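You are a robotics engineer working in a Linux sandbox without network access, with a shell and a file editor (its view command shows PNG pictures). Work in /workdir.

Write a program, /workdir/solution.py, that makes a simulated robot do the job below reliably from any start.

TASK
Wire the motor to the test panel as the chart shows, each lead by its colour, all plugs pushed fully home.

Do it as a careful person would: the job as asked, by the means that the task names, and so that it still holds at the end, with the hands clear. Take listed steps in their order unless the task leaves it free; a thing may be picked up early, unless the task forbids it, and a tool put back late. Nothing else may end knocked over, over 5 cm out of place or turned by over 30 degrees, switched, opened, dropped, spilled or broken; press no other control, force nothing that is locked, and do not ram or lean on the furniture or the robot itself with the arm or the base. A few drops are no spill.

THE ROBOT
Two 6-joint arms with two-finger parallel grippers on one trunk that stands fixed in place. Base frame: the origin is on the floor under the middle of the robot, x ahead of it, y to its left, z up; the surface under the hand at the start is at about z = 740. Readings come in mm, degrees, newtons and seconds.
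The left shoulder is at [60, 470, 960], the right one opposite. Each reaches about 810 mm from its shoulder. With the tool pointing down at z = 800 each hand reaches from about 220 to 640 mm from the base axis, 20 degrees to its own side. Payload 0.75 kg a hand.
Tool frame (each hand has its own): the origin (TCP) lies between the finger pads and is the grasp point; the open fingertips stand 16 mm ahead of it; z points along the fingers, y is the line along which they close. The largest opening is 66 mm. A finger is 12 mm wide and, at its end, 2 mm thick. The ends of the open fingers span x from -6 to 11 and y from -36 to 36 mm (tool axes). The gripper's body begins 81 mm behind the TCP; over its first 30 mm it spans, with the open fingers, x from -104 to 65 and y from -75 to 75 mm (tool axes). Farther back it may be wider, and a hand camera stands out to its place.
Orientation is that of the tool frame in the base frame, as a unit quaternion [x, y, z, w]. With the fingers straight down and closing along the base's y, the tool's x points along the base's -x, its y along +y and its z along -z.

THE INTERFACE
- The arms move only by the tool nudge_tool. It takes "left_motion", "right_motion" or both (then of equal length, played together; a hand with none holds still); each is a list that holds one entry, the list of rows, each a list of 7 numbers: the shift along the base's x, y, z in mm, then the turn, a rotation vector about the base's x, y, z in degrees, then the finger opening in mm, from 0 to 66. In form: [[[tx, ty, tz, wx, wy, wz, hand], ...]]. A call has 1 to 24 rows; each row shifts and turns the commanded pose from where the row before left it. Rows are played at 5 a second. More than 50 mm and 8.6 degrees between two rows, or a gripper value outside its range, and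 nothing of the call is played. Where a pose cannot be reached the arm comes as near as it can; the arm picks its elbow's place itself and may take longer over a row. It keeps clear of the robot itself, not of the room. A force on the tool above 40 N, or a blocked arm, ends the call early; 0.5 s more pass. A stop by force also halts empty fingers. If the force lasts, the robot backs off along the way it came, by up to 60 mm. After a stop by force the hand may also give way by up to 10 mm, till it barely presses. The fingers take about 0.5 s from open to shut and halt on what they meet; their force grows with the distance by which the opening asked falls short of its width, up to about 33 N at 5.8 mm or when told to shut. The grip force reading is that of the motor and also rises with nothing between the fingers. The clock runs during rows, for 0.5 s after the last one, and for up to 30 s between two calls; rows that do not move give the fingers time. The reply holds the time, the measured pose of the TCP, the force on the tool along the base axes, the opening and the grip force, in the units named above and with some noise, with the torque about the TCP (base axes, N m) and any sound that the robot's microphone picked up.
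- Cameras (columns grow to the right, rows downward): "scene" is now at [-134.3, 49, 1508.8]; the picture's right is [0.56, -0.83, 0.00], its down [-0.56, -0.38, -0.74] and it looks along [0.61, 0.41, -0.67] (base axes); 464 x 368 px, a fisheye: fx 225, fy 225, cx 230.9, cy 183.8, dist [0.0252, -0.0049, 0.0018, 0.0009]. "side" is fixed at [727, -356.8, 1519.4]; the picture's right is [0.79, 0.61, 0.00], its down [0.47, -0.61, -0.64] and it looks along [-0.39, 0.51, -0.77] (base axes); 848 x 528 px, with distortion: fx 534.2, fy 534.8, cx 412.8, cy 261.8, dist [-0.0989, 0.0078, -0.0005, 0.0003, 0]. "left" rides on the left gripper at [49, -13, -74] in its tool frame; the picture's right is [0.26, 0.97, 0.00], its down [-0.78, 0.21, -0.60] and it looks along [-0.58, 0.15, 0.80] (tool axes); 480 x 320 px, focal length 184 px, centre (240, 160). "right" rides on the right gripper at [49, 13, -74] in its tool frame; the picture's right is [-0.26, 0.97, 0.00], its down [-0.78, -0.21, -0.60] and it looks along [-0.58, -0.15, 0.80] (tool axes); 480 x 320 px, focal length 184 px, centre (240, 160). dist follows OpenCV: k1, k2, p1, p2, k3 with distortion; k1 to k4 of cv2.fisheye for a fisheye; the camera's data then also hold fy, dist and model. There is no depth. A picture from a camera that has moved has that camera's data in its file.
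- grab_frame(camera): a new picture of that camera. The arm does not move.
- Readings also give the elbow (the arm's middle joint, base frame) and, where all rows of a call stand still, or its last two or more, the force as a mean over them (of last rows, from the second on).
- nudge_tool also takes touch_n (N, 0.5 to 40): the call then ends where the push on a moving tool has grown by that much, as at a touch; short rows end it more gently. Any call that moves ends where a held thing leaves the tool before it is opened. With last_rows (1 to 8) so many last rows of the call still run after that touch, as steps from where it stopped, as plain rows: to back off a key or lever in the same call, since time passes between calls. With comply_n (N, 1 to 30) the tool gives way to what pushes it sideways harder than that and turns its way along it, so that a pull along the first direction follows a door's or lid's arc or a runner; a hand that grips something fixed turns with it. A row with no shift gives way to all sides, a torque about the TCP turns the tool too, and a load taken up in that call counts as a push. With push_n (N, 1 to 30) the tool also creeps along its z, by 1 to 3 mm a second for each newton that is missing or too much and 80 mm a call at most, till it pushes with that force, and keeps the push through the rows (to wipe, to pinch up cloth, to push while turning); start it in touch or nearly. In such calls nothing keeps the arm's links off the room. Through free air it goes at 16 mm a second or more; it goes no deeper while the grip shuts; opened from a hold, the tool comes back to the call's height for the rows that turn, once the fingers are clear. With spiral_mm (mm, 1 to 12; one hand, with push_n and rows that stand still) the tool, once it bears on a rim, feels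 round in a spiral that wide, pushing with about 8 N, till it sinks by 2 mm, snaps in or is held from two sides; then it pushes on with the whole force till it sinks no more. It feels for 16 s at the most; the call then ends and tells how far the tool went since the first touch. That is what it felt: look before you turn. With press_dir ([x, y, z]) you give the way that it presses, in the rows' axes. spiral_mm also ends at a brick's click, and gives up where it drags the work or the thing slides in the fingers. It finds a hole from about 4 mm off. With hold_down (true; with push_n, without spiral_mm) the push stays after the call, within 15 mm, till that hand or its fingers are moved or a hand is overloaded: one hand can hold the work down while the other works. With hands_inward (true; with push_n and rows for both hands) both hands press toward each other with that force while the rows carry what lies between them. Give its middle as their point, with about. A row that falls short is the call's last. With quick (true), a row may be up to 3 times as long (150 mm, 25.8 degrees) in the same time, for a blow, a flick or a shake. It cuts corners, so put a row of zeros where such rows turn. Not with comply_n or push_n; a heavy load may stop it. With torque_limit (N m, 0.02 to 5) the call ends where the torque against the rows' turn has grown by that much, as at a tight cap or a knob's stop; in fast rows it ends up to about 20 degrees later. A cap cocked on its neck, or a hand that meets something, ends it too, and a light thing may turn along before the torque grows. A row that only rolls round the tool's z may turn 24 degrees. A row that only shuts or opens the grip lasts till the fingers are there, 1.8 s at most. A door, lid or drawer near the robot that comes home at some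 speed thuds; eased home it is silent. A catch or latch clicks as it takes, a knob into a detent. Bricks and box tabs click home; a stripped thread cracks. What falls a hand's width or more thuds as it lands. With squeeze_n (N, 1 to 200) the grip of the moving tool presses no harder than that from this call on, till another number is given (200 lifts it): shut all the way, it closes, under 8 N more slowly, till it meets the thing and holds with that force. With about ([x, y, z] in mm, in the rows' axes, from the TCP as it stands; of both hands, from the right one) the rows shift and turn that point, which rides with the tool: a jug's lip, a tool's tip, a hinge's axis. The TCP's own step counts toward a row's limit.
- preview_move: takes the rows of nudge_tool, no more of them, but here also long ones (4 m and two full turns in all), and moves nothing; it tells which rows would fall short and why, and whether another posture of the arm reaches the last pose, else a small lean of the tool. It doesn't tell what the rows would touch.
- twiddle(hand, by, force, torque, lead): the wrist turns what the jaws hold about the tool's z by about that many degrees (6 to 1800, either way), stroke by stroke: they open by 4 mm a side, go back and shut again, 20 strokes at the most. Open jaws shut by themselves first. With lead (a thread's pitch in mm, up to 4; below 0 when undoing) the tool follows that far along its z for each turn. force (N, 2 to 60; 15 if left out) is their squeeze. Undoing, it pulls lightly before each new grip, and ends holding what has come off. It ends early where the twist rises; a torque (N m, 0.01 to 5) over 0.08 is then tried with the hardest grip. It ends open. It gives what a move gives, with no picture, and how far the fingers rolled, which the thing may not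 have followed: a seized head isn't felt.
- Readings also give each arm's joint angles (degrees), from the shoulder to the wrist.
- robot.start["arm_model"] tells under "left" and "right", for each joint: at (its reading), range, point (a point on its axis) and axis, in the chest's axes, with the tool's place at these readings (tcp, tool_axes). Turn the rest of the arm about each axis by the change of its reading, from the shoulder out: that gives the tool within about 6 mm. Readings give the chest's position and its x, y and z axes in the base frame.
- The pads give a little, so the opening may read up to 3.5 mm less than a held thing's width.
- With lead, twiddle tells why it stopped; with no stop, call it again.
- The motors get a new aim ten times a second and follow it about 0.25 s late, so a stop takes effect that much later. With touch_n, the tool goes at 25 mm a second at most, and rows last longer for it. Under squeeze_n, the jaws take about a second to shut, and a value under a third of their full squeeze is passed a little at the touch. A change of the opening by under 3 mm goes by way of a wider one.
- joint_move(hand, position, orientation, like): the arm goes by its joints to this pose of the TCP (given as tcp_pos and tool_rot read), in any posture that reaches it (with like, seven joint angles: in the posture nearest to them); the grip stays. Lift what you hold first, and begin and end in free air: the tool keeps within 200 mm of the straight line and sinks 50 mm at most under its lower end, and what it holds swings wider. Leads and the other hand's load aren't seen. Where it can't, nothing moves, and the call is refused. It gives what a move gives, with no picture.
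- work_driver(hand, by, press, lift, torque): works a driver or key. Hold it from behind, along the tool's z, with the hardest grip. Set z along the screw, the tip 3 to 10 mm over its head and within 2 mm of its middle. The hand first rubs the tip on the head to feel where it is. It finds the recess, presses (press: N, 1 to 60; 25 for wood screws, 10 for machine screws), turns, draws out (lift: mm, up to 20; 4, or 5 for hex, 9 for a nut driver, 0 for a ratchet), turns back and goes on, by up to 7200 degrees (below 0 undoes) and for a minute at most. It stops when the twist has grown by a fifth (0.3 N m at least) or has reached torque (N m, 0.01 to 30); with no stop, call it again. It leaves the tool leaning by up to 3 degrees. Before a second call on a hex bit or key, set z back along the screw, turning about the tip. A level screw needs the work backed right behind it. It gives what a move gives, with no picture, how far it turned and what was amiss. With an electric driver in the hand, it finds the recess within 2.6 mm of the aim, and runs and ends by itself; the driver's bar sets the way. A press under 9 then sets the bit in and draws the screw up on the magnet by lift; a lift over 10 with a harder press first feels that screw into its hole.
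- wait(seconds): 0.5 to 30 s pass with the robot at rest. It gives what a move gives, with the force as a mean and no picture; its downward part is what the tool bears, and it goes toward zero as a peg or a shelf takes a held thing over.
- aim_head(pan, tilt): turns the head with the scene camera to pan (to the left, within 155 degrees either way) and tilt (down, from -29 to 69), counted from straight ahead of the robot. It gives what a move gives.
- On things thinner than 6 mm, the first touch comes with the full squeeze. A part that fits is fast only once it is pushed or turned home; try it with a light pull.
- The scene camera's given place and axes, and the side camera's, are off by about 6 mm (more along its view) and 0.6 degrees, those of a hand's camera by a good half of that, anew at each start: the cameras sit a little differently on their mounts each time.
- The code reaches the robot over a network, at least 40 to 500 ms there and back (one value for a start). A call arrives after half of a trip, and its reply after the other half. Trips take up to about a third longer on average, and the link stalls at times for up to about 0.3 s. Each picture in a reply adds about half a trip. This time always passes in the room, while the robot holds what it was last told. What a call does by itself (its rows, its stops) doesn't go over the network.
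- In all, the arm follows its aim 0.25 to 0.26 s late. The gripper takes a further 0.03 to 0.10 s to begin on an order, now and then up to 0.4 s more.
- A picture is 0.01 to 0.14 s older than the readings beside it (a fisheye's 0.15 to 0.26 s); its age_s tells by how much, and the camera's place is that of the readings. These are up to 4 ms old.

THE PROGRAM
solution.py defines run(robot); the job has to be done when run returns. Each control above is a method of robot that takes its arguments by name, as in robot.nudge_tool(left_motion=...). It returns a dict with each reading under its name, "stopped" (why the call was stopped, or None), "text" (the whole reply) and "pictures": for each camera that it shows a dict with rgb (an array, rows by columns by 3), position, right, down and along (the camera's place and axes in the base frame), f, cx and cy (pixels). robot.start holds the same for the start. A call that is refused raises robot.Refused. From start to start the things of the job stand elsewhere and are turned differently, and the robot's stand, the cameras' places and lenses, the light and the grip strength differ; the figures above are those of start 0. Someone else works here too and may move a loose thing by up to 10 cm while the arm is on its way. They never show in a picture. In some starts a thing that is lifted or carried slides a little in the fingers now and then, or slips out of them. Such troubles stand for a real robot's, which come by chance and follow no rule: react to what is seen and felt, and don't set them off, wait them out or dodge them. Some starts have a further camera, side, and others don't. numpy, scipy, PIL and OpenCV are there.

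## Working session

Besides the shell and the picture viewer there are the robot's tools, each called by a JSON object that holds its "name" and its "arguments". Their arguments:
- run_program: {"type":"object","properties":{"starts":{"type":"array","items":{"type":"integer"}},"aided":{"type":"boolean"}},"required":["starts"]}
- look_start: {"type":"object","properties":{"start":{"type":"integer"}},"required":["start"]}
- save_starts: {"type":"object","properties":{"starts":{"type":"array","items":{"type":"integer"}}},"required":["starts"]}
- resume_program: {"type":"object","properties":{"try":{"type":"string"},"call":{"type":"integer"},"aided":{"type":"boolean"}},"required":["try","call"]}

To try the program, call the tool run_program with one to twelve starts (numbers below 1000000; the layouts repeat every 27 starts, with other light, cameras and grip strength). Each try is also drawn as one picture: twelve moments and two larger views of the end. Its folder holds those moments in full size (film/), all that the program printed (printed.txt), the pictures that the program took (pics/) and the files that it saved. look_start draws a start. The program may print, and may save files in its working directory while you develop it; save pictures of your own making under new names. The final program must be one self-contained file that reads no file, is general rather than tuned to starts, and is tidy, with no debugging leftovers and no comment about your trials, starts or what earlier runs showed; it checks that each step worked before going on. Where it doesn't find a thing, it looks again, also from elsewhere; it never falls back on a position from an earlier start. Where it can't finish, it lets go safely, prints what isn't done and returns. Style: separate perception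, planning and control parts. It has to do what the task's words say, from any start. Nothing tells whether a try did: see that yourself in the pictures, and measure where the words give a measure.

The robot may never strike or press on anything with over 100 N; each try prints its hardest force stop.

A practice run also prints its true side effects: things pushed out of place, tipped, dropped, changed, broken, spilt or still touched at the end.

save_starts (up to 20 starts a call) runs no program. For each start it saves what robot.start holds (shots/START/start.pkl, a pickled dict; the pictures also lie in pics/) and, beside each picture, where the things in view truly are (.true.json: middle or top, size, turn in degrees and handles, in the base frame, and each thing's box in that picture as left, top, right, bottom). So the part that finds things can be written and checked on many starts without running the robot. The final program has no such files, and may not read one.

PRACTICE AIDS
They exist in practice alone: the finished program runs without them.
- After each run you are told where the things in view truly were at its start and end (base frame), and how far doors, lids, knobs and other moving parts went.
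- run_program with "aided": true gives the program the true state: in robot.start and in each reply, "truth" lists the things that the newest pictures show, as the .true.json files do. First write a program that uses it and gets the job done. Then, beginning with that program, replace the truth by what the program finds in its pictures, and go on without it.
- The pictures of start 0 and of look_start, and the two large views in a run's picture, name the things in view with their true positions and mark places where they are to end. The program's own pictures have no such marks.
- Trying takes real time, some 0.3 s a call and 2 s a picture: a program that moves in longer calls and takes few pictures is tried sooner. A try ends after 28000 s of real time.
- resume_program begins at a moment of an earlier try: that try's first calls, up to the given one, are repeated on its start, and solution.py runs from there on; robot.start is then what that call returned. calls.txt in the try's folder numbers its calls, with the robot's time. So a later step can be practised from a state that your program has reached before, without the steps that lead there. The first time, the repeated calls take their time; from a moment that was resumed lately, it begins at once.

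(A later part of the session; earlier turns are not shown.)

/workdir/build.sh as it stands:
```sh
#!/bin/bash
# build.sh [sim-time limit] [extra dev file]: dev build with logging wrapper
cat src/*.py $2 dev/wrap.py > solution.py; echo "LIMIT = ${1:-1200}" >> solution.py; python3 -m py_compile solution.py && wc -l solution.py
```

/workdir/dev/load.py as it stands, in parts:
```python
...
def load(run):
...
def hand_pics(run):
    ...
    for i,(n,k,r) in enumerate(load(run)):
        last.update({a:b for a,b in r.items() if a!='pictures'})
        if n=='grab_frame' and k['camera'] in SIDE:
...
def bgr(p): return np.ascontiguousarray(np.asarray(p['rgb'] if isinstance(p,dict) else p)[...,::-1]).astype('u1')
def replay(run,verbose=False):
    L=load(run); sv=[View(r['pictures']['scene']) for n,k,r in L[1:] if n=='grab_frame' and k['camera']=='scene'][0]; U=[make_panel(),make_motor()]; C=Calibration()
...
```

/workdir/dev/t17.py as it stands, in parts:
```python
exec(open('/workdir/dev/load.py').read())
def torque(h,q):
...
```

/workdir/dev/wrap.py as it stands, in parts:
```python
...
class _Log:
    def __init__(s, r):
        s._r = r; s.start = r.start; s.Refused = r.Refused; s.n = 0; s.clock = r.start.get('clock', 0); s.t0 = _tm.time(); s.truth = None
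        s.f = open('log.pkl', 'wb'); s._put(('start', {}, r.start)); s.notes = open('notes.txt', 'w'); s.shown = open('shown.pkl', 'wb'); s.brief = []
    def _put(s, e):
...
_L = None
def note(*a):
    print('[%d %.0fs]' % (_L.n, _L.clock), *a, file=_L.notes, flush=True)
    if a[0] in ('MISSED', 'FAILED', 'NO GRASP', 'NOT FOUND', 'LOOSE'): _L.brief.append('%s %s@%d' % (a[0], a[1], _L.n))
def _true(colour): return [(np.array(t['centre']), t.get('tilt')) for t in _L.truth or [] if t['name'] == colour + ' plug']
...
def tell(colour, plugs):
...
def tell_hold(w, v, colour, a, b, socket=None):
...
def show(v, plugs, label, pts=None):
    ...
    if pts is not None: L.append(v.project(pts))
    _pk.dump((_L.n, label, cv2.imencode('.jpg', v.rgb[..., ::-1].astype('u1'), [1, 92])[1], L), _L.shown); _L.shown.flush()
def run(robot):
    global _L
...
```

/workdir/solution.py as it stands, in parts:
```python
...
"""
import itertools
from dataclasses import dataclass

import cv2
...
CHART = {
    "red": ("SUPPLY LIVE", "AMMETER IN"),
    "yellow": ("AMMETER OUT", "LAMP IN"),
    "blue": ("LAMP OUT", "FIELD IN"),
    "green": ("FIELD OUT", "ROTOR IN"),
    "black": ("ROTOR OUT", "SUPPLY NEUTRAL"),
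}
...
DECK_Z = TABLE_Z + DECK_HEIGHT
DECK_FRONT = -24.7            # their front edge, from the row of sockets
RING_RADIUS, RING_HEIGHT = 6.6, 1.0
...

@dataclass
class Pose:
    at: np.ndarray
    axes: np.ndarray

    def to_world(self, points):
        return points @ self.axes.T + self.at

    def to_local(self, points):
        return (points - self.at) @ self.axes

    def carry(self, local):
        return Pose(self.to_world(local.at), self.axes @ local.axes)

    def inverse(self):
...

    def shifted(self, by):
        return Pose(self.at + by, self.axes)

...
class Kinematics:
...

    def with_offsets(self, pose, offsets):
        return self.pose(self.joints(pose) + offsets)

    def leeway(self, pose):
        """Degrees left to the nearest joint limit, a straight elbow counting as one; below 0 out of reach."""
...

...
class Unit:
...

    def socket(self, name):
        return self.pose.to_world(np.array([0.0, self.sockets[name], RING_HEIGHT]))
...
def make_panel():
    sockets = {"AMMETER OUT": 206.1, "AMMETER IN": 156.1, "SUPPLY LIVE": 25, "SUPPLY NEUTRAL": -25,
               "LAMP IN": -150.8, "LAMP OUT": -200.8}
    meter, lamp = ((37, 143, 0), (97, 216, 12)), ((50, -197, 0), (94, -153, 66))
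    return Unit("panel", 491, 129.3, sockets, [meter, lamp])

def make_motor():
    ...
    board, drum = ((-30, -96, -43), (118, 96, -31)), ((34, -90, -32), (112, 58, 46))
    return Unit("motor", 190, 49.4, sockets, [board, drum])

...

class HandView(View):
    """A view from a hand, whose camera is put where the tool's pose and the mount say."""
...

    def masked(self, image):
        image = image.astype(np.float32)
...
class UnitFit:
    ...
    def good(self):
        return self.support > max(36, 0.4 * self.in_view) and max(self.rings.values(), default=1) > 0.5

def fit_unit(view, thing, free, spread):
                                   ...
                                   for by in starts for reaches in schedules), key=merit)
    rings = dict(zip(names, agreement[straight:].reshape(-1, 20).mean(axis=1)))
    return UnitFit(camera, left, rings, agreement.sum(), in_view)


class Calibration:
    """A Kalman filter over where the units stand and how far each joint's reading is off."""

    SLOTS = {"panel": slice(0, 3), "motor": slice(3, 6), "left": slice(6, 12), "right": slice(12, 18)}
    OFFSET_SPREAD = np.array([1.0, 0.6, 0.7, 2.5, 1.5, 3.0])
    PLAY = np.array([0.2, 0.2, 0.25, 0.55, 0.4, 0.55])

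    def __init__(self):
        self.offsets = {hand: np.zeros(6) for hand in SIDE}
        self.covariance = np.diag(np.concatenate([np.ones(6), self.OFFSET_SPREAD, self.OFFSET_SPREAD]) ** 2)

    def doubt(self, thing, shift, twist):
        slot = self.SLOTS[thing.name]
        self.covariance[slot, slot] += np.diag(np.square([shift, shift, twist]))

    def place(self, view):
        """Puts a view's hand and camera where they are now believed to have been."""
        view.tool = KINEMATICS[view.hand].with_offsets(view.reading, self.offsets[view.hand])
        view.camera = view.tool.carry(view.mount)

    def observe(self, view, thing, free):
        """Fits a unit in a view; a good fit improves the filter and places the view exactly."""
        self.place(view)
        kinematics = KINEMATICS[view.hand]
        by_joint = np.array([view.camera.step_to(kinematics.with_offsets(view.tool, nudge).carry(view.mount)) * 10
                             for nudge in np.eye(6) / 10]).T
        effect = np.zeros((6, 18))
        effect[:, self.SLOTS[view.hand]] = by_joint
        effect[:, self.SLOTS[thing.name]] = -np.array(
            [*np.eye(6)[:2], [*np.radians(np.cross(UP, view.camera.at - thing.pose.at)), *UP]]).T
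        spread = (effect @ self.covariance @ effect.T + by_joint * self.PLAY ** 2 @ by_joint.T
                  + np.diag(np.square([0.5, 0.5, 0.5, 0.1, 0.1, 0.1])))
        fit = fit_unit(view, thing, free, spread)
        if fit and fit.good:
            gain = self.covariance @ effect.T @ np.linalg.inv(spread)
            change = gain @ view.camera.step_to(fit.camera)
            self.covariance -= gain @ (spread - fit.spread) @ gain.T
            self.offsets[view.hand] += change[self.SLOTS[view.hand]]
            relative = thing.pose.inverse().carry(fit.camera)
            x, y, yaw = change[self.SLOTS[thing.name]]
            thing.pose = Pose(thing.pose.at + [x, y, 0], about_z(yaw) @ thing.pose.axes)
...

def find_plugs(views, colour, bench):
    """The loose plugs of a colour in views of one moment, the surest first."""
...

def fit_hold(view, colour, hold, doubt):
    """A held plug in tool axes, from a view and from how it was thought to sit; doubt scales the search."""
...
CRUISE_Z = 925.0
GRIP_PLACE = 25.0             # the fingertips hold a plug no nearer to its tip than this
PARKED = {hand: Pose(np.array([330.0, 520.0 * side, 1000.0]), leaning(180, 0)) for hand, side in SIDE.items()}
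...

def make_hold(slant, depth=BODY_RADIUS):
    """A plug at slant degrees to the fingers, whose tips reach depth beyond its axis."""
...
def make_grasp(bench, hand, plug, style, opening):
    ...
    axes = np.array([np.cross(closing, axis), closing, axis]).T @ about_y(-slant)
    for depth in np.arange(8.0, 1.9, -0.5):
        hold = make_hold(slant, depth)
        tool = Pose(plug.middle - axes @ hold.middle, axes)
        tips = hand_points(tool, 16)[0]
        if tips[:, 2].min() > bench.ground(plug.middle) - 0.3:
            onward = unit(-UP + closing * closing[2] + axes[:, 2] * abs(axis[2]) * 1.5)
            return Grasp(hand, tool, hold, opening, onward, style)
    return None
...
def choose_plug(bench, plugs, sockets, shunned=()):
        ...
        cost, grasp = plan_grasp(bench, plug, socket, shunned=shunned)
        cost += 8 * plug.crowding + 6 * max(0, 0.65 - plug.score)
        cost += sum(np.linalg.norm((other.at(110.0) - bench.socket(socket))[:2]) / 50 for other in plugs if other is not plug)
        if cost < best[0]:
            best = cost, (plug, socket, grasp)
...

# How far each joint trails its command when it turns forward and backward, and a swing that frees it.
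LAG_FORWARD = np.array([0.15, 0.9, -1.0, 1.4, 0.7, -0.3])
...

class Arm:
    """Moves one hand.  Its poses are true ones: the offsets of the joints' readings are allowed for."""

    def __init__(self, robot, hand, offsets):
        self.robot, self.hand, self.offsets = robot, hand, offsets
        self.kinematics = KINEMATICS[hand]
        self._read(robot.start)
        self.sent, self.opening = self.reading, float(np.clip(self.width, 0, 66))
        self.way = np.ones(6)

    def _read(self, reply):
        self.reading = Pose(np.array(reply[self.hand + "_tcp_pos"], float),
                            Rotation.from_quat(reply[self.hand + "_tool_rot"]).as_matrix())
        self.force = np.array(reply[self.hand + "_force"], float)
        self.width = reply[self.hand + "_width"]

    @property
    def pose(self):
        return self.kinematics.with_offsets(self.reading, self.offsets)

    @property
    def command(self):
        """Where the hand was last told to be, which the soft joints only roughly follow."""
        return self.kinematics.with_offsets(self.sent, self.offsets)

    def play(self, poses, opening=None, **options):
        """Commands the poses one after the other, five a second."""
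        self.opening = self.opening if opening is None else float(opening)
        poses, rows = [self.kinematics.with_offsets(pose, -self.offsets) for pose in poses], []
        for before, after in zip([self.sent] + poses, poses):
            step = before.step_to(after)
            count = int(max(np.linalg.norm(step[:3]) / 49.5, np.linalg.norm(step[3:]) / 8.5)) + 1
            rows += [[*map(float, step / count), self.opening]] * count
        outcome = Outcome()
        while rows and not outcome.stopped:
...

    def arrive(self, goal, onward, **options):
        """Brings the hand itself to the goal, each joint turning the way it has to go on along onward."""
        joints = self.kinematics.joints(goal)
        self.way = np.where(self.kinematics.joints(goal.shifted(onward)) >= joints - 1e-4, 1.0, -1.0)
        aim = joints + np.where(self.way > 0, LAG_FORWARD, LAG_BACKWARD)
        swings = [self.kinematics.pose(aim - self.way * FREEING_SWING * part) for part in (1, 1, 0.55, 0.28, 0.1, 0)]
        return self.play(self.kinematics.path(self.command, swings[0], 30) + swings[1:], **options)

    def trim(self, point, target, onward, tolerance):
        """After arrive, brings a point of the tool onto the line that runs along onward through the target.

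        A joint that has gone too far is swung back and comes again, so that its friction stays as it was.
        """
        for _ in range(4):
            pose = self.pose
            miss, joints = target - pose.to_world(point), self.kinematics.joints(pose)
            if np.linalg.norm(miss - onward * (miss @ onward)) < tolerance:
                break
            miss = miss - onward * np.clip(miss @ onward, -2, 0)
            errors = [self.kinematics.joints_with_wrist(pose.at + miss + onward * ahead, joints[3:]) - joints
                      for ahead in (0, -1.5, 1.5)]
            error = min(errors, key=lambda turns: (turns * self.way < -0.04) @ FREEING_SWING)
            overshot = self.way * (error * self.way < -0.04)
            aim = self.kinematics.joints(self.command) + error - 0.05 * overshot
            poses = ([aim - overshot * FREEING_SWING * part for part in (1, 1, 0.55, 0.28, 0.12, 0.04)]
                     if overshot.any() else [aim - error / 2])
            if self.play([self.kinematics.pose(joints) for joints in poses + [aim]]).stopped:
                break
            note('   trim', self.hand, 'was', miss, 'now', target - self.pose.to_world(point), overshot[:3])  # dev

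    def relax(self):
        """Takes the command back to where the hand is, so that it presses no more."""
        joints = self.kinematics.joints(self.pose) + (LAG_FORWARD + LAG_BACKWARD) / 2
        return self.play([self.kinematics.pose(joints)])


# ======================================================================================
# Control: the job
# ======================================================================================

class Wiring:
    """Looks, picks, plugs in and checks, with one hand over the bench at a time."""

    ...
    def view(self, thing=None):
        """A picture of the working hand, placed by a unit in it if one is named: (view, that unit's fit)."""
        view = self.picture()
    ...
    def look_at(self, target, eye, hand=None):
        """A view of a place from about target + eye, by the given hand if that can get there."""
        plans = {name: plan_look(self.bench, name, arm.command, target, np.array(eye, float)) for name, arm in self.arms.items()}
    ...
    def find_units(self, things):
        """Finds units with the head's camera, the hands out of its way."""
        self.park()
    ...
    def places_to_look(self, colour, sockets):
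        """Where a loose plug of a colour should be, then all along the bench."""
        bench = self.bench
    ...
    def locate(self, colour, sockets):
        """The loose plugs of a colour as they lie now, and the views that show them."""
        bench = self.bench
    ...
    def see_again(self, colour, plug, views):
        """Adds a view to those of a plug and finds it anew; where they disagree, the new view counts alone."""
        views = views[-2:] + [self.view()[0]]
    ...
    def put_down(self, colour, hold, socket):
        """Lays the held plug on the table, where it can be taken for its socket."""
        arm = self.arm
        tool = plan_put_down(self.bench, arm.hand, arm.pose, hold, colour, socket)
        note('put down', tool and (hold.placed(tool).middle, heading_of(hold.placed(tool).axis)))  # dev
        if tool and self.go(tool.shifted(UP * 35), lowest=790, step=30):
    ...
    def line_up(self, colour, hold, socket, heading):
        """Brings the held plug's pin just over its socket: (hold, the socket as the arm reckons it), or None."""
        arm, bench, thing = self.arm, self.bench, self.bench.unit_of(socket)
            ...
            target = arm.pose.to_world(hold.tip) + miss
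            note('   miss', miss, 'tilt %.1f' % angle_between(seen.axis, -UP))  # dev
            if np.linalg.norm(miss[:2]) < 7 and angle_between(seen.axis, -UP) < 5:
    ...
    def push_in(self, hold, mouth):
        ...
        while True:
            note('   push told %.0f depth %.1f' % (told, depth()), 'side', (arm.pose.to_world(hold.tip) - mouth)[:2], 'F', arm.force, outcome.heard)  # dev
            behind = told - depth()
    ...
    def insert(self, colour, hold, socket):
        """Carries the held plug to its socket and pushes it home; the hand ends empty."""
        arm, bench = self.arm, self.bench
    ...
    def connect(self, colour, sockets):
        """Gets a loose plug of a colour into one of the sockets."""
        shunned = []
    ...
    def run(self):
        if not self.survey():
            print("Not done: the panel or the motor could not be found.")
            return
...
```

```bash
cd /workdir && mkdir -p bak && cp -r src bak/src_011 && python3 - <<'E'
import re
def sub(f,a,b,n=1):
    s=open(f).read(); assert s.count(a)>=1,(f,a); open(f,'w').write(s.replace(a,b) if n==0 else s.replace(a,b,n))
def cut(f,a,b,new):
    s=open(f).read(); i=s.index(a); j=s.index(b,i) if b else len(s); open(f,'w').write(s[:i]+new+s[j:])
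open('dev/ed.py','w').write('''
def sub(f,a,b,n=1):
    f='/workdir/'+f; s=open(f).read(); assert s.count(a)>=1,(f,a); open(f,'w').write(s.replace(a,b) if n==0 else s.replace(a,b,n))
def cut(f,a,b,new):
    f='/workdir/'+f; s=open(f).read(); i=s.index(a); j=s.index(b,i) if b else len(s); open(f,'w').write(s[:i]+new+s[j:])
G,V,ED,H,U,P,B,PL,A,T=['src/'+n+'.py' for n in '10_geometry 20_view 21_edges 22_hand 24_units 26_plugs 28_bench 30_planning 40_arm 50_task'.split()]
''')
exec(open('dev/ed.py').read())
sub(G,'DECK_FRONT = -24.7 ','DECK_FRONT = -25.0 ')
cut(G,'    sockets = {"AMMETER OUT": 206.1','    meter, lamp','''    sockets = {"AMMETER OUT": 205, "AMMETER IN": 155, "SUPPLY LIVE": 25, "SUPPLY NEUTRAL": -25, "LAMP IN": -150, "LAMP OUT": -200}
''')
sub(G,'Unit("panel", 491, 129.3','Unit("panel", 489.5, 129.3')
sub(G,'Unit("motor", 190, 49.4','Unit("motor", 190, 50')
cut(G,'    def with_offsets','    def leeway','')
cut(H,'class HandView','    def masked','''class HandErrors:
    """How far a hand and its camera truly are from where the robot reads them."""

    # The offsets of the six joints, the shift of the shoulder, and the turn of the camera about the fingertips.
    SPREAD = np.array([1.0, 0.4, 0.6, 2.5, 1.5, 3.0, 1.2, 1.5, 2.0, 0.25, 0.25, 0.25])

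    def __init__(self, hand):
        self.kinematics, self.values, self.fitted_mount = KINEMATICS[hand], np.zeros(12), nominal_mount(hand)

    def true_pose(self, reading, change=0.0):
        values = self.values + change
        return self.kinematics.pose(self.kinematics.joints(reading) + values[:6]).shifted(values[6:9])

    def reading_of(self, pose):
        return self.kinematics.pose(self.kinematics.joints(pose.shifted(-self.values[6:9])) - self.values[:6])

    def mount(self, change=0.0):
        return self.fitted_mount.turned(turn((self.values + change)[9:]), np.zeros(3))


class HandView(View):
    """A view from a hand; once it is placed, tool and camera are where they are believed to truly be."""

    def __init__(self, picture, hand, width):
        super().__init__(picture)
        self.hand, self.width, self.maps = hand, width, {}
        self.mount = nominal_mount(hand)
        self.tool = self.reading = self.camera.carry(self.mount.inverse())
        self.fingers = None

    def place(self, errors):
        self.tool, self.mount = errors.true_pose(self.reading), errors.mount()
        self.camera, fingers = self.tool.carry(self.mount), np.zeros(self.grey.shape, np.uint8)
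        for part, side in itertools.product((FINGER_BLADE, FINGER_ROOT), (1, -1)):
            fill_hull(fingers, self.project(on_finger(part, side, self.width), self.mount))
        self.fingers = cv2.dilate(fingers, np.ones((3, 3), np.uint8)) > 0

''')
cut(U,'class Calibration',None,'''class Calibration:
    """A Kalman filter over where the units stand and over the errors of both hands."""

    SLOTS = {"panel": slice(0, 3), "motor": slice(3, 6), "left": slice(6, 18), "right": slice(18, 30)}
    PLAY = np.array([0.15, 0.15, 0.18, 0.4, 0.3, 0.4])        # of each joint, anew in each view

    def __init__(self):
        self.errors = {hand: HandErrors(hand) for hand in SIDE}
        self.covariance = np.diag(np.concatenate([np.ones(6), HandErrors.SPREAD, HandErrors.SPREAD]) ** 2)

    def doubt(self, thing, shift, twist):
        slot = self.SLOTS[thing.name]
        self.covariance[slot, slot] += np.diag(np.square([shift, shift, twist]))

    def observe(self, view, thing, free):
        """Fits a unit in a view; a good fit improves the filter and places the view exactly."""
        errors = self.errors[view.hand]
        view.place(errors)
        by_error = np.array([view.camera.step_to(errors.true_pose(view.reading, nudge).carry(errors.mount(nudge))) * 10
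                             for nudge in np.eye(12) / 10]).T
        effect = np.zeros((6, len(self.covariance)))
        effect[:, self.SLOTS[view.hand]] = by_error
        effect[:, self.SLOTS[thing.name]] = -np.array(
            [*np.eye(6)[:2], [*np.radians(np.cross(UP, view.camera.at - thing.pose.at)), *UP]]).T
        noise = by_error[:, :6] * self.PLAY ** 2 @ by_error[:, :6].T + np.diag(np.square([0.5, 0.5, 0.5, 0.1, 0.1, 0.1]))
        for wider in (1, 12):
            spread = effect @ self.covariance @ effect.T + wider * noise
            fit = fit_unit(view, thing, free, spread)
            if not fit or fit.good:
                break
        if fit and fit.good:
            gain = self.covariance @ effect.T @ np.linalg.inv(spread)
            change = gain @ view.camera.step_to(fit.camera)
            self.covariance -= gain @ (spread - fit.spread) @ gain.T
            errors.values += change[self.SLOTS[view.hand]]
            relative = thing.pose.inverse().carry(fit.camera)
            x, y, yaw = change[self.SLOTS[thing.name]]
            thing.pose = Pose(thing.pose.at + [x, y, 0], about_z(yaw) @ thing.pose.axes)
            view.camera, view.mount = thing.pose.carry(relative), errors.mount()
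            view.tool = view.camera.carry(view.mount.inverse())
        return fit
''')
sub(U,'max(self.rings.values(), default=1) > 0.5','max(self.rings.values(), default=1) > 0.4')
sub(U,'''    rings = dict(zip(names, agreement[straight:].reshape(-1, 20).mean(axis=1)))
    return UnitFit(camera, left, rings, agreement.sum(), in_view)''','''    shown = np.isfinite(sample(image, view.project(edges.points, camera)))
    rings = {name: agrees.mean() for name, agrees, seen
             in zip(names, agreement[straight:].reshape(-1, 20), shown[straight:].reshape(-1, 20)) if seen.mean() > 0.7}
    return UnitFit(camera, left, rings, agreement.sum(), shown.sum())''')

cut(A,'# How far each joint trails','@dataclass','''# In degrees for each joint: how far friction makes it trail its command, and a swing that frees it.
FRICTION = np.array([0.17, 1.1, 0.44, 0.25, 0.28, 0.27])
FREEING_SWING = np.array([1.3, 3.8, 2.6, 2.0, 2.0, 2.0])


''')
cut(A,'class Arm','    def play','''class Arm:
    """Moves one hand.  Its poses are true ones: the errors of the readings are allowed for."""

    def __init__(self, robot, hand, errors):
        self.robot, self.hand, self.errors = robot, hand, errors
        self.kinematics = KINEMATICS[hand]
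        self._read(robot.start)
        self.sent, self.opening = self.reading, float(np.clip(self.width, 0, 66))
        self.way = np.ones(6)
        self.sounds = []

    def _read(self, reply):
        self.reading = Pose(np.array(reply[self.hand + "_tcp_pos"], float),
                            Rotation.from_quat(reply[self.hand + "_tool_rot"]).as_matrix())
        self.force = np.array(reply[self.hand + "_force"], float)
        self.width = reply[self.hand + "_width"]

    @property
    def pose(self):
        return self.errors.true_pose(self.reading)

    @property
    def command(self):
        """Where the hand was last told to be, which the soft joints only roughly follow."""
        return self.errors.true_pose(self.sent)

    def picture(self):
        view = HandView(self.robot.grab_frame(camera=self.hand)["pictures"][self.hand], self.hand, self.width)
        self.reading = view.reading
        return view

''')
sub(A,'self.kinematics.with_offsets(pose, -self.offsets)','self.errors.reading_of(pose)')
cut(A,'@dataclass','class Arm','')
cut(A,'        outcome = Outcome()','    def shift','''        while rows:
            reply = self.robot.nudge_tool(**{self.hand + "_motion": [rows[:24]]}, **options)
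            self._read(reply)
            self.sounds += re.findall("snap|pop", str(reply.get("heard")))
            if reply["stopped"] or any("out of reach" in key for key in reply):
                self.sent = self.reading
                return False
            for row in rows[:24]:
                self.sent = Pose(self.sent.at + row[:3], turn(row[3:6]) @ self.sent.axes)
            rows = rows[24:]
        return True

''')
sub(A,'"""Commands the poses one after the other, five a second."""','"""Commands the poses one after the other, five a second; false if the move was stopped."""')
sub(G,'import itertools\n','import itertools\nimport re\n')
cut(A,'    def arrive',None,'''    def arrive(self, goal, onward, **options):
        """Brings the hand itself to the goal, each joint turning the way it has to go on along onward.

        What it then misses the goal by is put down to the command, so that the next arrival is closer.
        """
        joints = self.kinematics.joints(goal)
        self.way = np.where(self.kinematics.joints(goal.shifted(onward)) >= joints - 1e-4, 1.0, -1.0)
        swings = [self.kinematics.pose(joints + self.way * (FRICTION - FREEING_SWING * part)) for part in SWING_PARTS]
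        if not self.play(self.kinematics.path(self.command, swings[0], 30) + swings[1:], **options):
            return False
        missed = self.errors.reading_of(goal).step_to(self.reading)
        note('   arrive', missed)  # dev
        self.sent = Pose(self.sent.at + np.clip(missed[:3], -8, 8), turn(np.clip(missed[3:], -2, 2)) @ self.sent.axes)
        return True

    def trim(self, point, target, onward, tolerance):
        """After arrive, brings a point of the tool onto the line that runs along onward through the target.

        Where a joint has gone too far the arm swings back and comes again, so that its friction stays as it was.
        """
        for gain in (0.9, 0.7, 0.5):
            pose = self.pose
            miss, joints = target - pose.to_world(point), self.kinematics.joints(pose)
            if np.linalg.norm(miss - onward * (miss @ onward)) < tolerance:
                break
            miss = gain * (miss - onward * np.clip(miss @ onward, -2, 0))
            errors = [self.kinematics.joints_with_wrist(pose.at + miss + onward * ahead, joints[3:]) - joints
                      for ahead in (0, -1.5, 1.5)]
            error = min(errors, key=lambda turns: (turns * self.way < -0.05).any())
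            aim, overshot = self.kinematics.joints(self.command) + error, (error * self.way < -0.05).any()
            back = self.way * FREEING_SWING * [1, 1, 1, 0, 0, 0]
            poses = [aim - back * part for part in SWING_PARTS] if overshot else [aim - error / 2, aim]
            if not self.play([self.kinematics.pose(joints) for joints in poses]):
                break
            note('   trim was', miss / gain, 'now', target - self.pose.to_world(point), overshot)  # dev

    def feel_along(self, way, distance, beyond):
        """After arrive, goes on by about a distance, and by up to beyond more, till the hand meets something.

        Gives how far it went, or None if it met nothing.
        """
        start, told = self.pose.at, 0.0
        for goal in np.arange(distance - 1, distance + beyond + 1, 2.5):
            free = self.shift(way * (goal - told), step=5)
            told, went = goal, (self.pose.at - start) @ way
            note('   feel %.1f of %.1f: behind %.1f' % (told, distance, told - went), self.force)  # dev
            if told - went > 2.2 or not free:
                return went
        return None

    def relax(self):
        """Takes the command back to where the hand is, so that it presses no more."""
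        return self.play([self.pose])
''')
sub(A,'''2.0, 2.0, 2.0])
''','''2.0, 2.0, 2.0])
SWING_PARTS = (1, 1, 0.55, 0.28, 0.12, 0.04, 0)
''')
sub(PL,'GRIP_PLACE = 25.0 ','GRIP_PLACE = 28.0 ')
cut(PL,'        cost += 8 * plug.crowding','        if cost < best[0]','''        cost = cost / 3 + 4 * plug.crowding + 6 * max(0, 0.65 - plug.score)
        for other in plugs:
            if other is not plug:
                cost += np.linalg.norm((other.at(110.0) - bench.socket(socket))[:2]) / 50
                cost += max(0, 70 - room_round(bench, other.middle)) / 15
''')
E
cat > src/50_task.py <<'E'


# ======================================================================================
# Control: the job
# ======================================================================================

class Wiring:
    """Looks, picks, plugs in and checks, with one hand over the bench at a time."""

    def __init__(self, robot):
        self.robot, self.bench, self.calibration = robot, Bench(), Calibration()
        self.arms = {hand: Arm(robot, hand, self.calibration.errors[hand]) for hand in SIDE}
        self.mats = {}
        self.arm = None           # the one that is over the bench

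    # ---- moving and looking

    def use(self, hand):
        if self.arm is not self.arms[hand]:
            self.park()
            self.arm = self.arms[hand]

    def park(self):
        if self.arm:
            self.go(PARKED[self.arm.hand])
            self.arm = None

    def go(self, goal, opening=None, lowest=CRUISE_Z, step=45.0):
        arm = self.arm
        route = plan_route(self.bench, arm.hand, arm.command, goal, max(opening or 0, arm.width), lowest)
        return arm.travel(route, step, opening=opening)

    def view(self, thing=None):
        """A picture of the working hand, placed by a unit in it if one is named: (view, that unit's fit)."""
        view = self.arm.picture()
        view.place(self.arm.errors)
        fit = thing and self.calibration.observe(view, thing, self.bench.free_sockets)
        self.bench.read_colours(view, self.mats[view.hand])
        if fit: note('   fit', thing.name, fit.good, '%.0f/%d' % (fit.support, fit.in_view), self.arm.pose.step_to(view.tool), np.array(list(fit.rings.values())))  # dev
        return view, fit

    def look_at(self, target, eye, hand=None):
        """A view of a place from about target + eye, by the given hand if that can get there."""
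        plans = {name: plan_look(self.bench, name, arm.command, target, np.array(eye, float)) for name, arm in self.arms.items()}
        hand = min(plans, key=lambda name: plans[name][0] - 3 * (name == hand))
        if plans[hand][1] is None:
            return None
        self.use(hand)
        self.go(plans[hand][1], opening=66, lowest=890)
        view = self.view(self.bench.nearest_unit(target))[0]
        self.bench.note_leads(view)
        return view

    # ---- the panel and the motor

    def find_units(self, things):
        """Finds units with the head's camera, the hands out of its way."""
        self.park()
        for pan, tilt in ((3, 52), (-18, 46), (22, 46)):
            self.robot.aim_head(pan=pan, tilt=tilt)
            view = View(self.robot.grab_frame(camera="scene")["pictures"]["scene"])
            for thing in list(things):
                score, pose = search_unit(view, thing)
                note('scene', thing.name, score, pose and pose.at)  # dev
                if score > 0.58:
                    thing.pose = pose
                    self.calibration.doubt(thing, 10, 2)
                    things = [other for other in things if other is not thing]
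            if not things:
                return True
        return False

    def calibrate(self, hand):
        """Shows a hand's camera the units from several sides, to learn its mount and the arm's errors."""
        bench, side, views = self.bench, SIDE[hand], []
        self.use(hand)
        outer, inner = (bench.socket(name) for name in (("AMMETER IN", "SUPPLY NEUTRAL") if side > 0 else ("FIELD OUT", "LAMP OUT")))
        for target, eye, heading in ((outer - [90, 0, 0], (-30, 0, 270), 190), (outer + [10, 0, 0], (-150, 0, 170), 150),
                                     (outer + [30, -30 * side, 0], (-190, 0, 140), 185), (inner - [60, 0, 0], (-50, 0, 250), 240),
                                     (inner - [90, -40 * side, 0], (-30, -50 * side, 270), 100)):
            headings = [side * (heading + aside) for aside in (0, 25, -25, 50)]
            tool = plan_look(bench, hand, PARKED[hand].turned(about_z(side * (heading - 180)), PARKED[hand].at),
                             target, np.array(eye, float), headings)[1]
            if tool and self.go(tool, opening=66, lowest=890):
                views.append(self.arm.picture())
        self.arm.errors.fitted_mount = fit_mount(hand, views)
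        for view, thing in itertools.product(views, bench.units[::int(side)]):
            fit = self.calibration.observe(view, thing, bench.free_sockets)
            if fit: note('   cal', thing.name, fit.good, '%.0f/%d' % (fit.support, fit.in_view), self.arm.errors.values)  # dev
        self.mats[hand] = mat_colour(views, bench.panel)
        return views

    def survey(self):
        for hand, arm in self.arms.items():
            arm.travel([arm.command.shifted(UP * max(0, 980 - arm.command.at[2])), PARKED[hand]], opening=66)
        if not self.find_units(self.bench.units):
            return False
        views = self.calibrate("right") + self.calibrate("left")
        for view in views:
            view.place(self.calibration.errors[view.hand])
            self.bench.read_colours(view, self.mats[view.hand])
            self.bench.note_leads(view)
        for colour in CHART:
            self.bench.loose[colour] = distinct([plug for view in views for plug in rough_plugs([view], colour, self.bench, True)], 28)[:2]
            tell(colour, self.bench.loose[colour])  # dev
        for view in views: show(view, sum(self.bench.loose.values(), []), 'survey')  # dev
        return True

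    # ---- finding a plug

    def places_to_look(self, colour, sockets):
        """Where a loose plug of a colour should be, then all along the bench."""
        bench = self.bench
        anchors = [bench.socket(name) - [60, 0, DECK_HEIGHT] for name in CHART[colour] if name in bench.seated]
        if bench.loose[colour]:
            last = np.mean([plug.middle for plug in bench.loose[colour]], axis=0)
            for anchor in anchors:
                span = 60 + 0.55 * np.linalg.norm(np.subtract(*map(bench.socket, CHART[colour])))
                last = anchor + unit(last - anchor) * min(np.linalg.norm(last - anchor), span)
            yield last
        yield from anchors
        rows = bench.panel.pose.to_world(grid([-170, -30], np.arange(-480, 330, 160), [-DECK_HEIGHT]))
        yield from sorted(rows, key=lambda place: abs(place[1] - bench.socket(sockets[0])[1]))

    def locate(self, colour, sockets):
        """The loose plugs of a colour as they lie now, and the views that show them."""
        bench = self.bench
        wanted = sum(name not in bench.seated for name in CHART[colour])
        expected = choose_plug(bench, bench.loose[colour], sockets)
        hand = expected[2].hand if expected else None
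        for place in self.places_to_look(colour, sockets):
            view = self.look_at(place, (-70, 0, 270), hand)
            plugs = find_plugs([view], colour, bench)[:wanted] if view else []
            if view: tell(colour, plugs); show(view, plugs, 'look')  # dev
            if plugs:
                views, hand = [view], view.hand
                if len(plugs) < wanted or any(plug.score < 0.6 or abs(plug.axis[2]) > 0.01 for plug in plugs):
                    views += filter(None, [self.look_at(plugs[0].middle, (-40, 110 * SIDE[hand], 220), hand)])
                    plugs = find_plugs(views, colour, bench)[:wanted]
                    tell(colour, plugs); show(views[-1], plugs, 'look2')  # dev
                if plugs:
                    bench.loose[colour] = plugs
                    return plugs, views
            hand = self.arm and self.arm.hand
        return [], []

    # ---- picking up and putting down

    def see_again(self, colour, plug, views):
        """Adds a view to those of a plug and finds it anew; where they disagree, the new view counts alone."""
        views = views[-2:] + [self.view(self.bench.nearest_unit(plug.middle))[0]]
        plugs = [refine_plug(views, colour, plug, self.bench)]
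        if min(plugs[0].score, joint_scores(views[-1:], colour, plugs[0].tip[None], plugs[0].axis[None])[0]) < 0.5:
            views = views[-1:]
            plugs = find_plugs(views, colour, self.bench)
        plug = min(plugs, key=lambda other: np.linalg.norm(other.middle - plug.middle), default=None)
        tell(colour, [plug] if plug else []); show(views[-1], plugs, 'again%d' % len(views))  # dev
        return plug, views

    def reach_for(self, colour, plug, socket, grasp, views, shunned):
        """Brings the open fingers close to a plug, looking on the way: the grasp in the arm's reckoning, or None."""
        self.use(grasp.hand)
        arm, bench, standoff = self.arm, self.bench, 70
        if not self.go(grasp.tool.shifted(-grasp.onward * standoff + UP * 20), opening=44, lowest=880):
            return None
        for _ in range(5):
            aim = grasp.tool.shifted(-grasp.onward * standoff)
            arm.arrive(aim, grasp.onward, opening=44 if standoff > 30 else grasp.opening)
            plug, views = self.see_again(colour, plug, views)
            if not plug:
                return None
            renewed = make_grasp(bench, arm.hand, plug, grasp.style, grasp.opening)
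            if renewed and grasp_strain(bench, renewed) < np.inf:
                renewed.direct = grasp.direct
            else:
                renewed = plan_grasp(bench, plug, socket, [arm.hand], shunned)[1]
            if not renewed:
                return None
            grasp, change = renewed, grasp.tool.step_to(renewed.tool)
            moved, twist = np.linalg.norm(change[:3]), np.linalg.norm(change[3:])
            note('   pick', grasp.style, 'moved %.1f twist %.1f' % (moved, twist))  # dev
            if standoff < 30 and moved < 7 and twist < 10:
                middle = arm.pose.to_world(views[-1].tool.to_local(plug.middle))
                grasp.plug = Plug(middle + plug.axis * BODY_MIDDLE, plug.axis)
                return grasp
            standoff = 24
            if moved > 25 or twist > 30:
                standoff = 70
                arm.shift(UP * 30)
                self.go(grasp.tool.shifted(-grasp.onward * standoff + UP * 20), lowest=830)
        return None

    def pick(self, colour, grasp):
        """Shuts the fingers on the plug that they have reached for, and lifts it; true if it is held."""
        arm, plug = self.arm, grasp.plug
        arm.trim(grasp.hold.middle, plug.middle - grasp.onward * 20, grasp.onward, 1.5)
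        ahead = (plug.middle - arm.pose.to_world(grasp.hold.middle)) @ grasp.onward
        went = arm.feel_along(grasp.onward, ahead, 7 if grasp.grounded else 1)
        short = ahead - went if grasp.grounded and went and abs(ahead - went) < 5 else 0
        note('   down', plug.middle - arm.pose.to_world(grasp.hold.middle), 'F', arm.force)  # dev
        arm.grip(0)
        held = plug.placed(arm.pose.shifted(grasp.onward * short).inverse())
        axis = unit(held.axis * [1, 0, 1])
        grasp.hold = Plug(held.middle * [1, 0, 1] + axis * BODY_MIDDLE, axis)
        note('   shut', arm.width, 'F', arm.force, 'middle', held.middle)  # dev
        if arm.width < 7:
            arm.grip(grasp.opening)
        arm.shift(-grasp.onward * 38, step=10)
        if self.holding():
            view = self.view()[0]
            before = grasp.hold  # dev
            grasp.hold = fit_hold(view, colour, grasp.hold, 1.0)
            tell_hold(self, view, colour, before, grasp.hold)  # dev
            return True
        arm.shift(UP * 30, opening=30)
        return False

    def holding(self):
        return self.arm.opening == 0 and self.arm.width > 7

    def put_down(self, colour, hold, socket):
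        """Lays the held plug on the table, where it can be taken for its socket."""
        arm = self.arm
        tool = plan_put_down(self.bench, arm.hand, arm.pose, hold, colour, socket)
        note('put down', tool and (hold.placed(tool).middle, heading_of(hold.placed(tool).axis)))  # dev
        if tool and self.go(tool.shifted(UP * 40), lowest=790, step=30):
            arm.arrive(tool.shifted(UP * 16), -UP)
            low = min(hold.placed(arm.pose).middle[2] - BODY_RADIUS, hand_points(arm.pose, 12)[0][:, 2].min())
            arm.feel_along(-UP, low - TABLE_Z, 1)
        self.bench.loose[colour] = [hold.placed(arm.pose)]
        arm.grip(26)
        arm.shift(UP * 50)

    # ---- plugging in

    def line_up(self, colour, hold, socket, heading):
        """Brings the held plug's pin just over its socket: (hold, the socket as the arm reckons it), or None."""
        arm, bench, thing = self.arm, self.bench, self.bench.unit_of(socket)
        target, height = bench.socket(socket), 15
        for _ in range(4):
            arm.arrive(upright_pose(hold, target + UP * height, heading), -UP)
            if not self.holding():
                return None
            if thing is bench.motor:
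                self.calibration.doubt(thing, 1.5, 0.7)
            view, fit = self.view(thing)
            before = hold  # dev
            hold = max((fit_hold(view, colour, hold, doubt) for doubt in (0.4, 3.0)),
                       key=lambda found: found.score - 0.02 * np.linalg.norm(found.tip - hold.tip))
            tell_hold(self, view, colour, before, hold, socket)  # dev
            if not (fit and fit.good):
                height += 8
                continue
            seen = hold.placed(view.tool)
            miss = bench.socket(socket) - seen.tip
            target, height = arm.pose.to_world(hold.tip) + miss, 11
            note('   miss', miss, 'tilt %.1f' % angle_between(seen.axis, -UP))  # dev
            if np.linalg.norm(miss[:2]) < 7 and angle_between(seen.axis, -UP) < 5:
                arm.trim(hold.tip, target + UP * 7, -UP, 0.9)
                return hold, target
        return None

    def snapped(self):
        return self.arm.sounds[-1:] == ["snap"]

    def push_in(self, hold, mouth):
        """Lowers the pin into the socket and pushes till it snaps or is held up; gives the depth that it reached."""
        arm = self.arm
        inward = unit((arm.kinematics.shoulder - mouth) * [1, 1, 0])

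        def depth():
            return mouth[2] - arm.pose.to_world(hold.tip)[2]
        told, eased = max(5.0, depth()), 0.0
        free = arm.shift(UP * (depth() - told), step=2.5)
        while True:
            note('   push told %.0f depth %.1f' % (told, depth()), 'side', (arm.pose.to_world(hold.tip) - mouth)[:2], 'F', arm.force, arm.sounds)  # dev
            behind = told - depth()
            if self.snapped() or not free or behind > (9 if depth() < 5 else 17) or depth() > PIN_LENGTH + 7:
                return depth()
            free = arm.shift(-UP * 5 + inward * (0.35 * behind - eased), step=2.5)
            told, eased = told + 5, 0.35 * behind

    def push_again(self, hold, mouth):
        """Takes a plug that stands in its socket anew, a little higher and free of strain, and pushes it on."""
        arm = self.arm
        arm.relax()
        if not self.snapped():
            plug = hold.placed(arm.pose)
            arm.grip(20)
            arm.arrive(arm.pose.shifted(UP * 3), -UP)
            arm.grip(0)
            hold = plug.placed(arm.pose.inverse())
            self.push_in(hold, mouth)
        return hold

    def sound_depth(self, colour, hold, socket):
        """With the pin resting on the deck, a view tells how far from the camera the plug truly is."""
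        view, fit = self.view(self.bench.unit_of(socket))
        before = hold  # dev
        hold = fit_hold(view, colour, hold, 1.0)
        if fit and fit.good:
            tip = view.tool.to_world(hold.tip)
            error = view.on_level(view.project(tip), DECK_Z + RING_HEIGHT / 2) - tip
            if np.linalg.norm(error) < 10:
                hold = Plug(hold.tip + error @ view.tool.axes, hold.axis, hold.score)
            note('   sounded', error, 'miss', self.bench.socket(socket) - tip - error)  # dev
        tell_hold(self, view, colour, before, hold, socket)  # dev
        return hold

    def let_go(self):
        arm = self.arm
        arm.relax()
        arm.grip(22)
        arm.shift(-arm.command.axes[:, 2] * 55, step=14)

    def insert(self, colour, hold, socket):
        """Carries the held plug to its socket and pushes it home; the hand ends empty."""
        arm, bench = self.arm, self.bench
        heading = plan_insertion(bench, arm.hand, hold, socket, arm.pose)[1]
        note('insert', socket, heading)  # dev
        if heading is not None:
            hover = upright_pose(hold, bench.socket(socket) + UP * 34, heading)
            self.go(hover, lowest=hover.at[2], step=30)
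            for _ in range(4):
                lined_up = self.holding() and self.line_up(colour, hold, socket, heading)
                if not lined_up:
                    break
                hold, mouth = lined_up
                arm.sounds.clear()
                depth = self.push_in(hold, mouth)
                note('PUSHED', arm.hand, colour, socket, self.snapped(), 'hd %.0f' % heading, 'side', ((arm.pose.to_world(hold.tip) - mouth) @ about_z(heading)), 'across %.1f place %.1f' % (hold.tip @ np.cross(hold.axis, [0, 1, 0]), hold.tip @ hold.axis - (FINGER_TIP @ hold.axis).max()), 'F', arm.force)  # dev
                if depth > 8 and not self.snapped():
                    hold = self.push_again(hold, mouth)
                if self.snapped():
                    self.let_go()
                    bench.seated[socket] = colour
                    view = self.view(bench.unit_of(socket))[0]; show(view, [bench.home(socket)], 'home'); tell(colour, [bench.home(socket)])  # dev
                    return True
                if depth <= 8:
                    hold = self.sound_depth(colour, hold, socket)
                arm.relax()
                arm.shift(UP * (depth + 22), step=6)
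        if self.holding():
            self.put_down(colour, hold, socket)
        else:
            arm.shift(UP * 30, opening=30)
        return False

    def connect(self, colour, sockets):
        """Gets a loose plug of a colour into one of the sockets."""
        shunned = []
        for _ in range(5):
            plugs, views = self.locate(colour, sockets)
            choice = choose_plug(self.bench, plugs, sockets, shunned)
            if not choice:
                note('NO GRASP' if plugs else 'NOT FOUND', colour)  # dev
                return False
            plug, socket, planned = choice
            note('PICK', colour, socket, planned.hand, planned.style, planned.opening, planned.direct, plug.middle)  # dev
            grasp = self.reach_for(colour, plug, socket, planned, views, shunned)
            if not (grasp and self.pick(colour, grasp)):
                shunned.append((planned.hand, planned.style))
                note('MISSED', colour)  # dev
                continue
            self.bench.loose[colour] = [other for other in plugs if other is not plug]
            if not grasp.direct or grasp.hold.score < 0.35:
                self.put_down(colour, grasp.hold, socket)
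            elif self.insert(colour, grasp.hold, socket):
                note('HOME', colour, socket)  # dev
                return True
            else: note('FAILED', colour, socket)  # dev
        return False

    def run(self):
        if not self.survey():
            print("Not done: the panel or the motor could not be found.")
            return
        for colour, sockets in WIRING_ORDER:
            self.connect(colour, [name for name in sockets if name not in self.bench.seated])
            if _L.clock > LIMIT: break  # dev
        self.park()
        print("free:", self.bench.free_sockets)


def run(robot):
    Wiring(robot).run()
E
python3 - <<'E'
exec(open('/workdir/dev/ed.py').read())
sub(B,'''    def socket(self, name):''','''    def nearest_unit(self, point):
        return min(self.units, key=lambda thing: box_distance(thing.pose.to_local(point), thing.deck))

    def socket(self, name):''')
cut(P,'def find_plugs','def fit_hold','''def rough_plugs(views, colour, bench, lying=False):
    """For each thick spot, the best of a coarse set of plugs that lie flat there, and of those that don't."""
    rough, rises, directions = [], (6, 16, 27, 38, 49, 62, 76, 92)[:1 if lying else None], DIRECTIONS[:30 if lying else None]
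    for view in views:
        for pixel in thick_spots(view, colour, bench)[:60]:
            middles = np.array([view.on_level(pixel, TABLE_Z + rise) for rise in rises])
            axes = np.tile(directions, (len(middles), 1))
            tips = middles.repeat(len(directions), axis=0) + axes * BODY_MIDDLE
            if lying or plug_scores(view, colour, tips[::5], axes[::5])[0].max() > 0.25:
                scores = joint_scores(views, colour, tips, axes) - bench.implausibility(tips, axes)
                rough += [Plug(tips[best], axes[best], scores[best]) for best in {scores.argmax(), scores[:30].argmax()}]
    return sorted((plug for plug in rough if plug.score > 0.2), key=lambda plug: -plug.score)


def distinct(plugs, apart):
    """The best of each cluster of plugs, the surest first."""
    kept = []
    for plug in sorted(plugs, key=lambda plug: -plug.score):
        if all(np.linalg.norm(plug.middle - other.middle) > apart for other in kept):
            kept.append(plug)
    return kept


def find_plugs(views, colour, bench):
    """The loose plugs of a colour in views of one moment, the surest first."""
    refined = [refine_plug(views, colour, plug, bench) for plug in rough_plugs(views, colour, bench)[:10]]
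    found = distinct([plug for plug in refined if plug.score > (0.52 if colour == "black" else 0.44)], 11)
    for plug in found:
        plug.crowding = crowding(views, colour, plug)
    return found


''')
cut(PL,'@dataclass\nclass Grasp','def make_hold','''@dataclass
class Grasp:
    hand: str
    plug: Plug
    tool: Pose
    hold: Plug                # the plug in tool axes, once the fingers have shut
    opening: float
    onward: np.ndarray        # the way the hand comes in
    style: tuple              # slant, roll and skew
    grounded: bool            # whether the fingertips then stand on what the plug lies on
    direct: bool = False      # whether the plug can go from this grasp into its socket


''')
sub(PL,'''        if tips[:, 2].min() > bench.ground(plug.middle) - 0.3:''','''        if tips[:, 2].min() > bench.ground(plug.middle) + 0.45:''')
sub(PL,'Grasp(hand, tool, hold, opening, onward, style)','Grasp(hand, plug, tool, hold, opening, onward, style, depth < 6)')
sub(PL,'tips = hand_points(tool, 16)[0]','tips = hand_points(tool, 10)[0]')
sub(PL,'np.arange(8.0, 1.9, -0.5)','np.arange(7.0, 1.4, -0.5)')
# dev helpers
s=open('/workdir/dev/load.py').read(); i=s.index('def replay'); j=s.index('COL=')
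open('/workdir/dev/load.py','w').write(s[:i]+s[j:]+'''
class Replay:
    """stands in for the robot: serves the logged replies in order"""
    class Refused(Exception): pass
    def __init__(s,run,stop=1e9): s.L=load(run); s.start=s.L[0][2]; s.n=0; s.stop=stop
    def __getattr__(s,name):
        def g(**k):
            s.n+=1
            if s.n>s.stop or s.n>=len(s.L): raise StopIteration
            assert s.L[s.n][0]==name,(s.n,name,s.L[s.n][0]); return s.L[s.n][2]
        return g
''')
# record state with every view, for offline tests
sub('dev/wrap.py',"    _pk.dump((_L.n, label,","    b = _W.bench; fl = lambda p: (p.at, p.axes)\n    _pk.dump(dict(n=getattr(v, 'n', 0), label=label, hand=v.hand, width=v.width, tool=fl(v.tool), mount=fl(v.mount), units=[fl(u.pose) for u in b.units], seated=dict(b.seated), mat=_W.mats[v.hand], plugs=[(p.tip, p.axis, p.score) for p in plugs]), _L.state); _L.state.flush()\n    _pk.dump((_L.n, label,")
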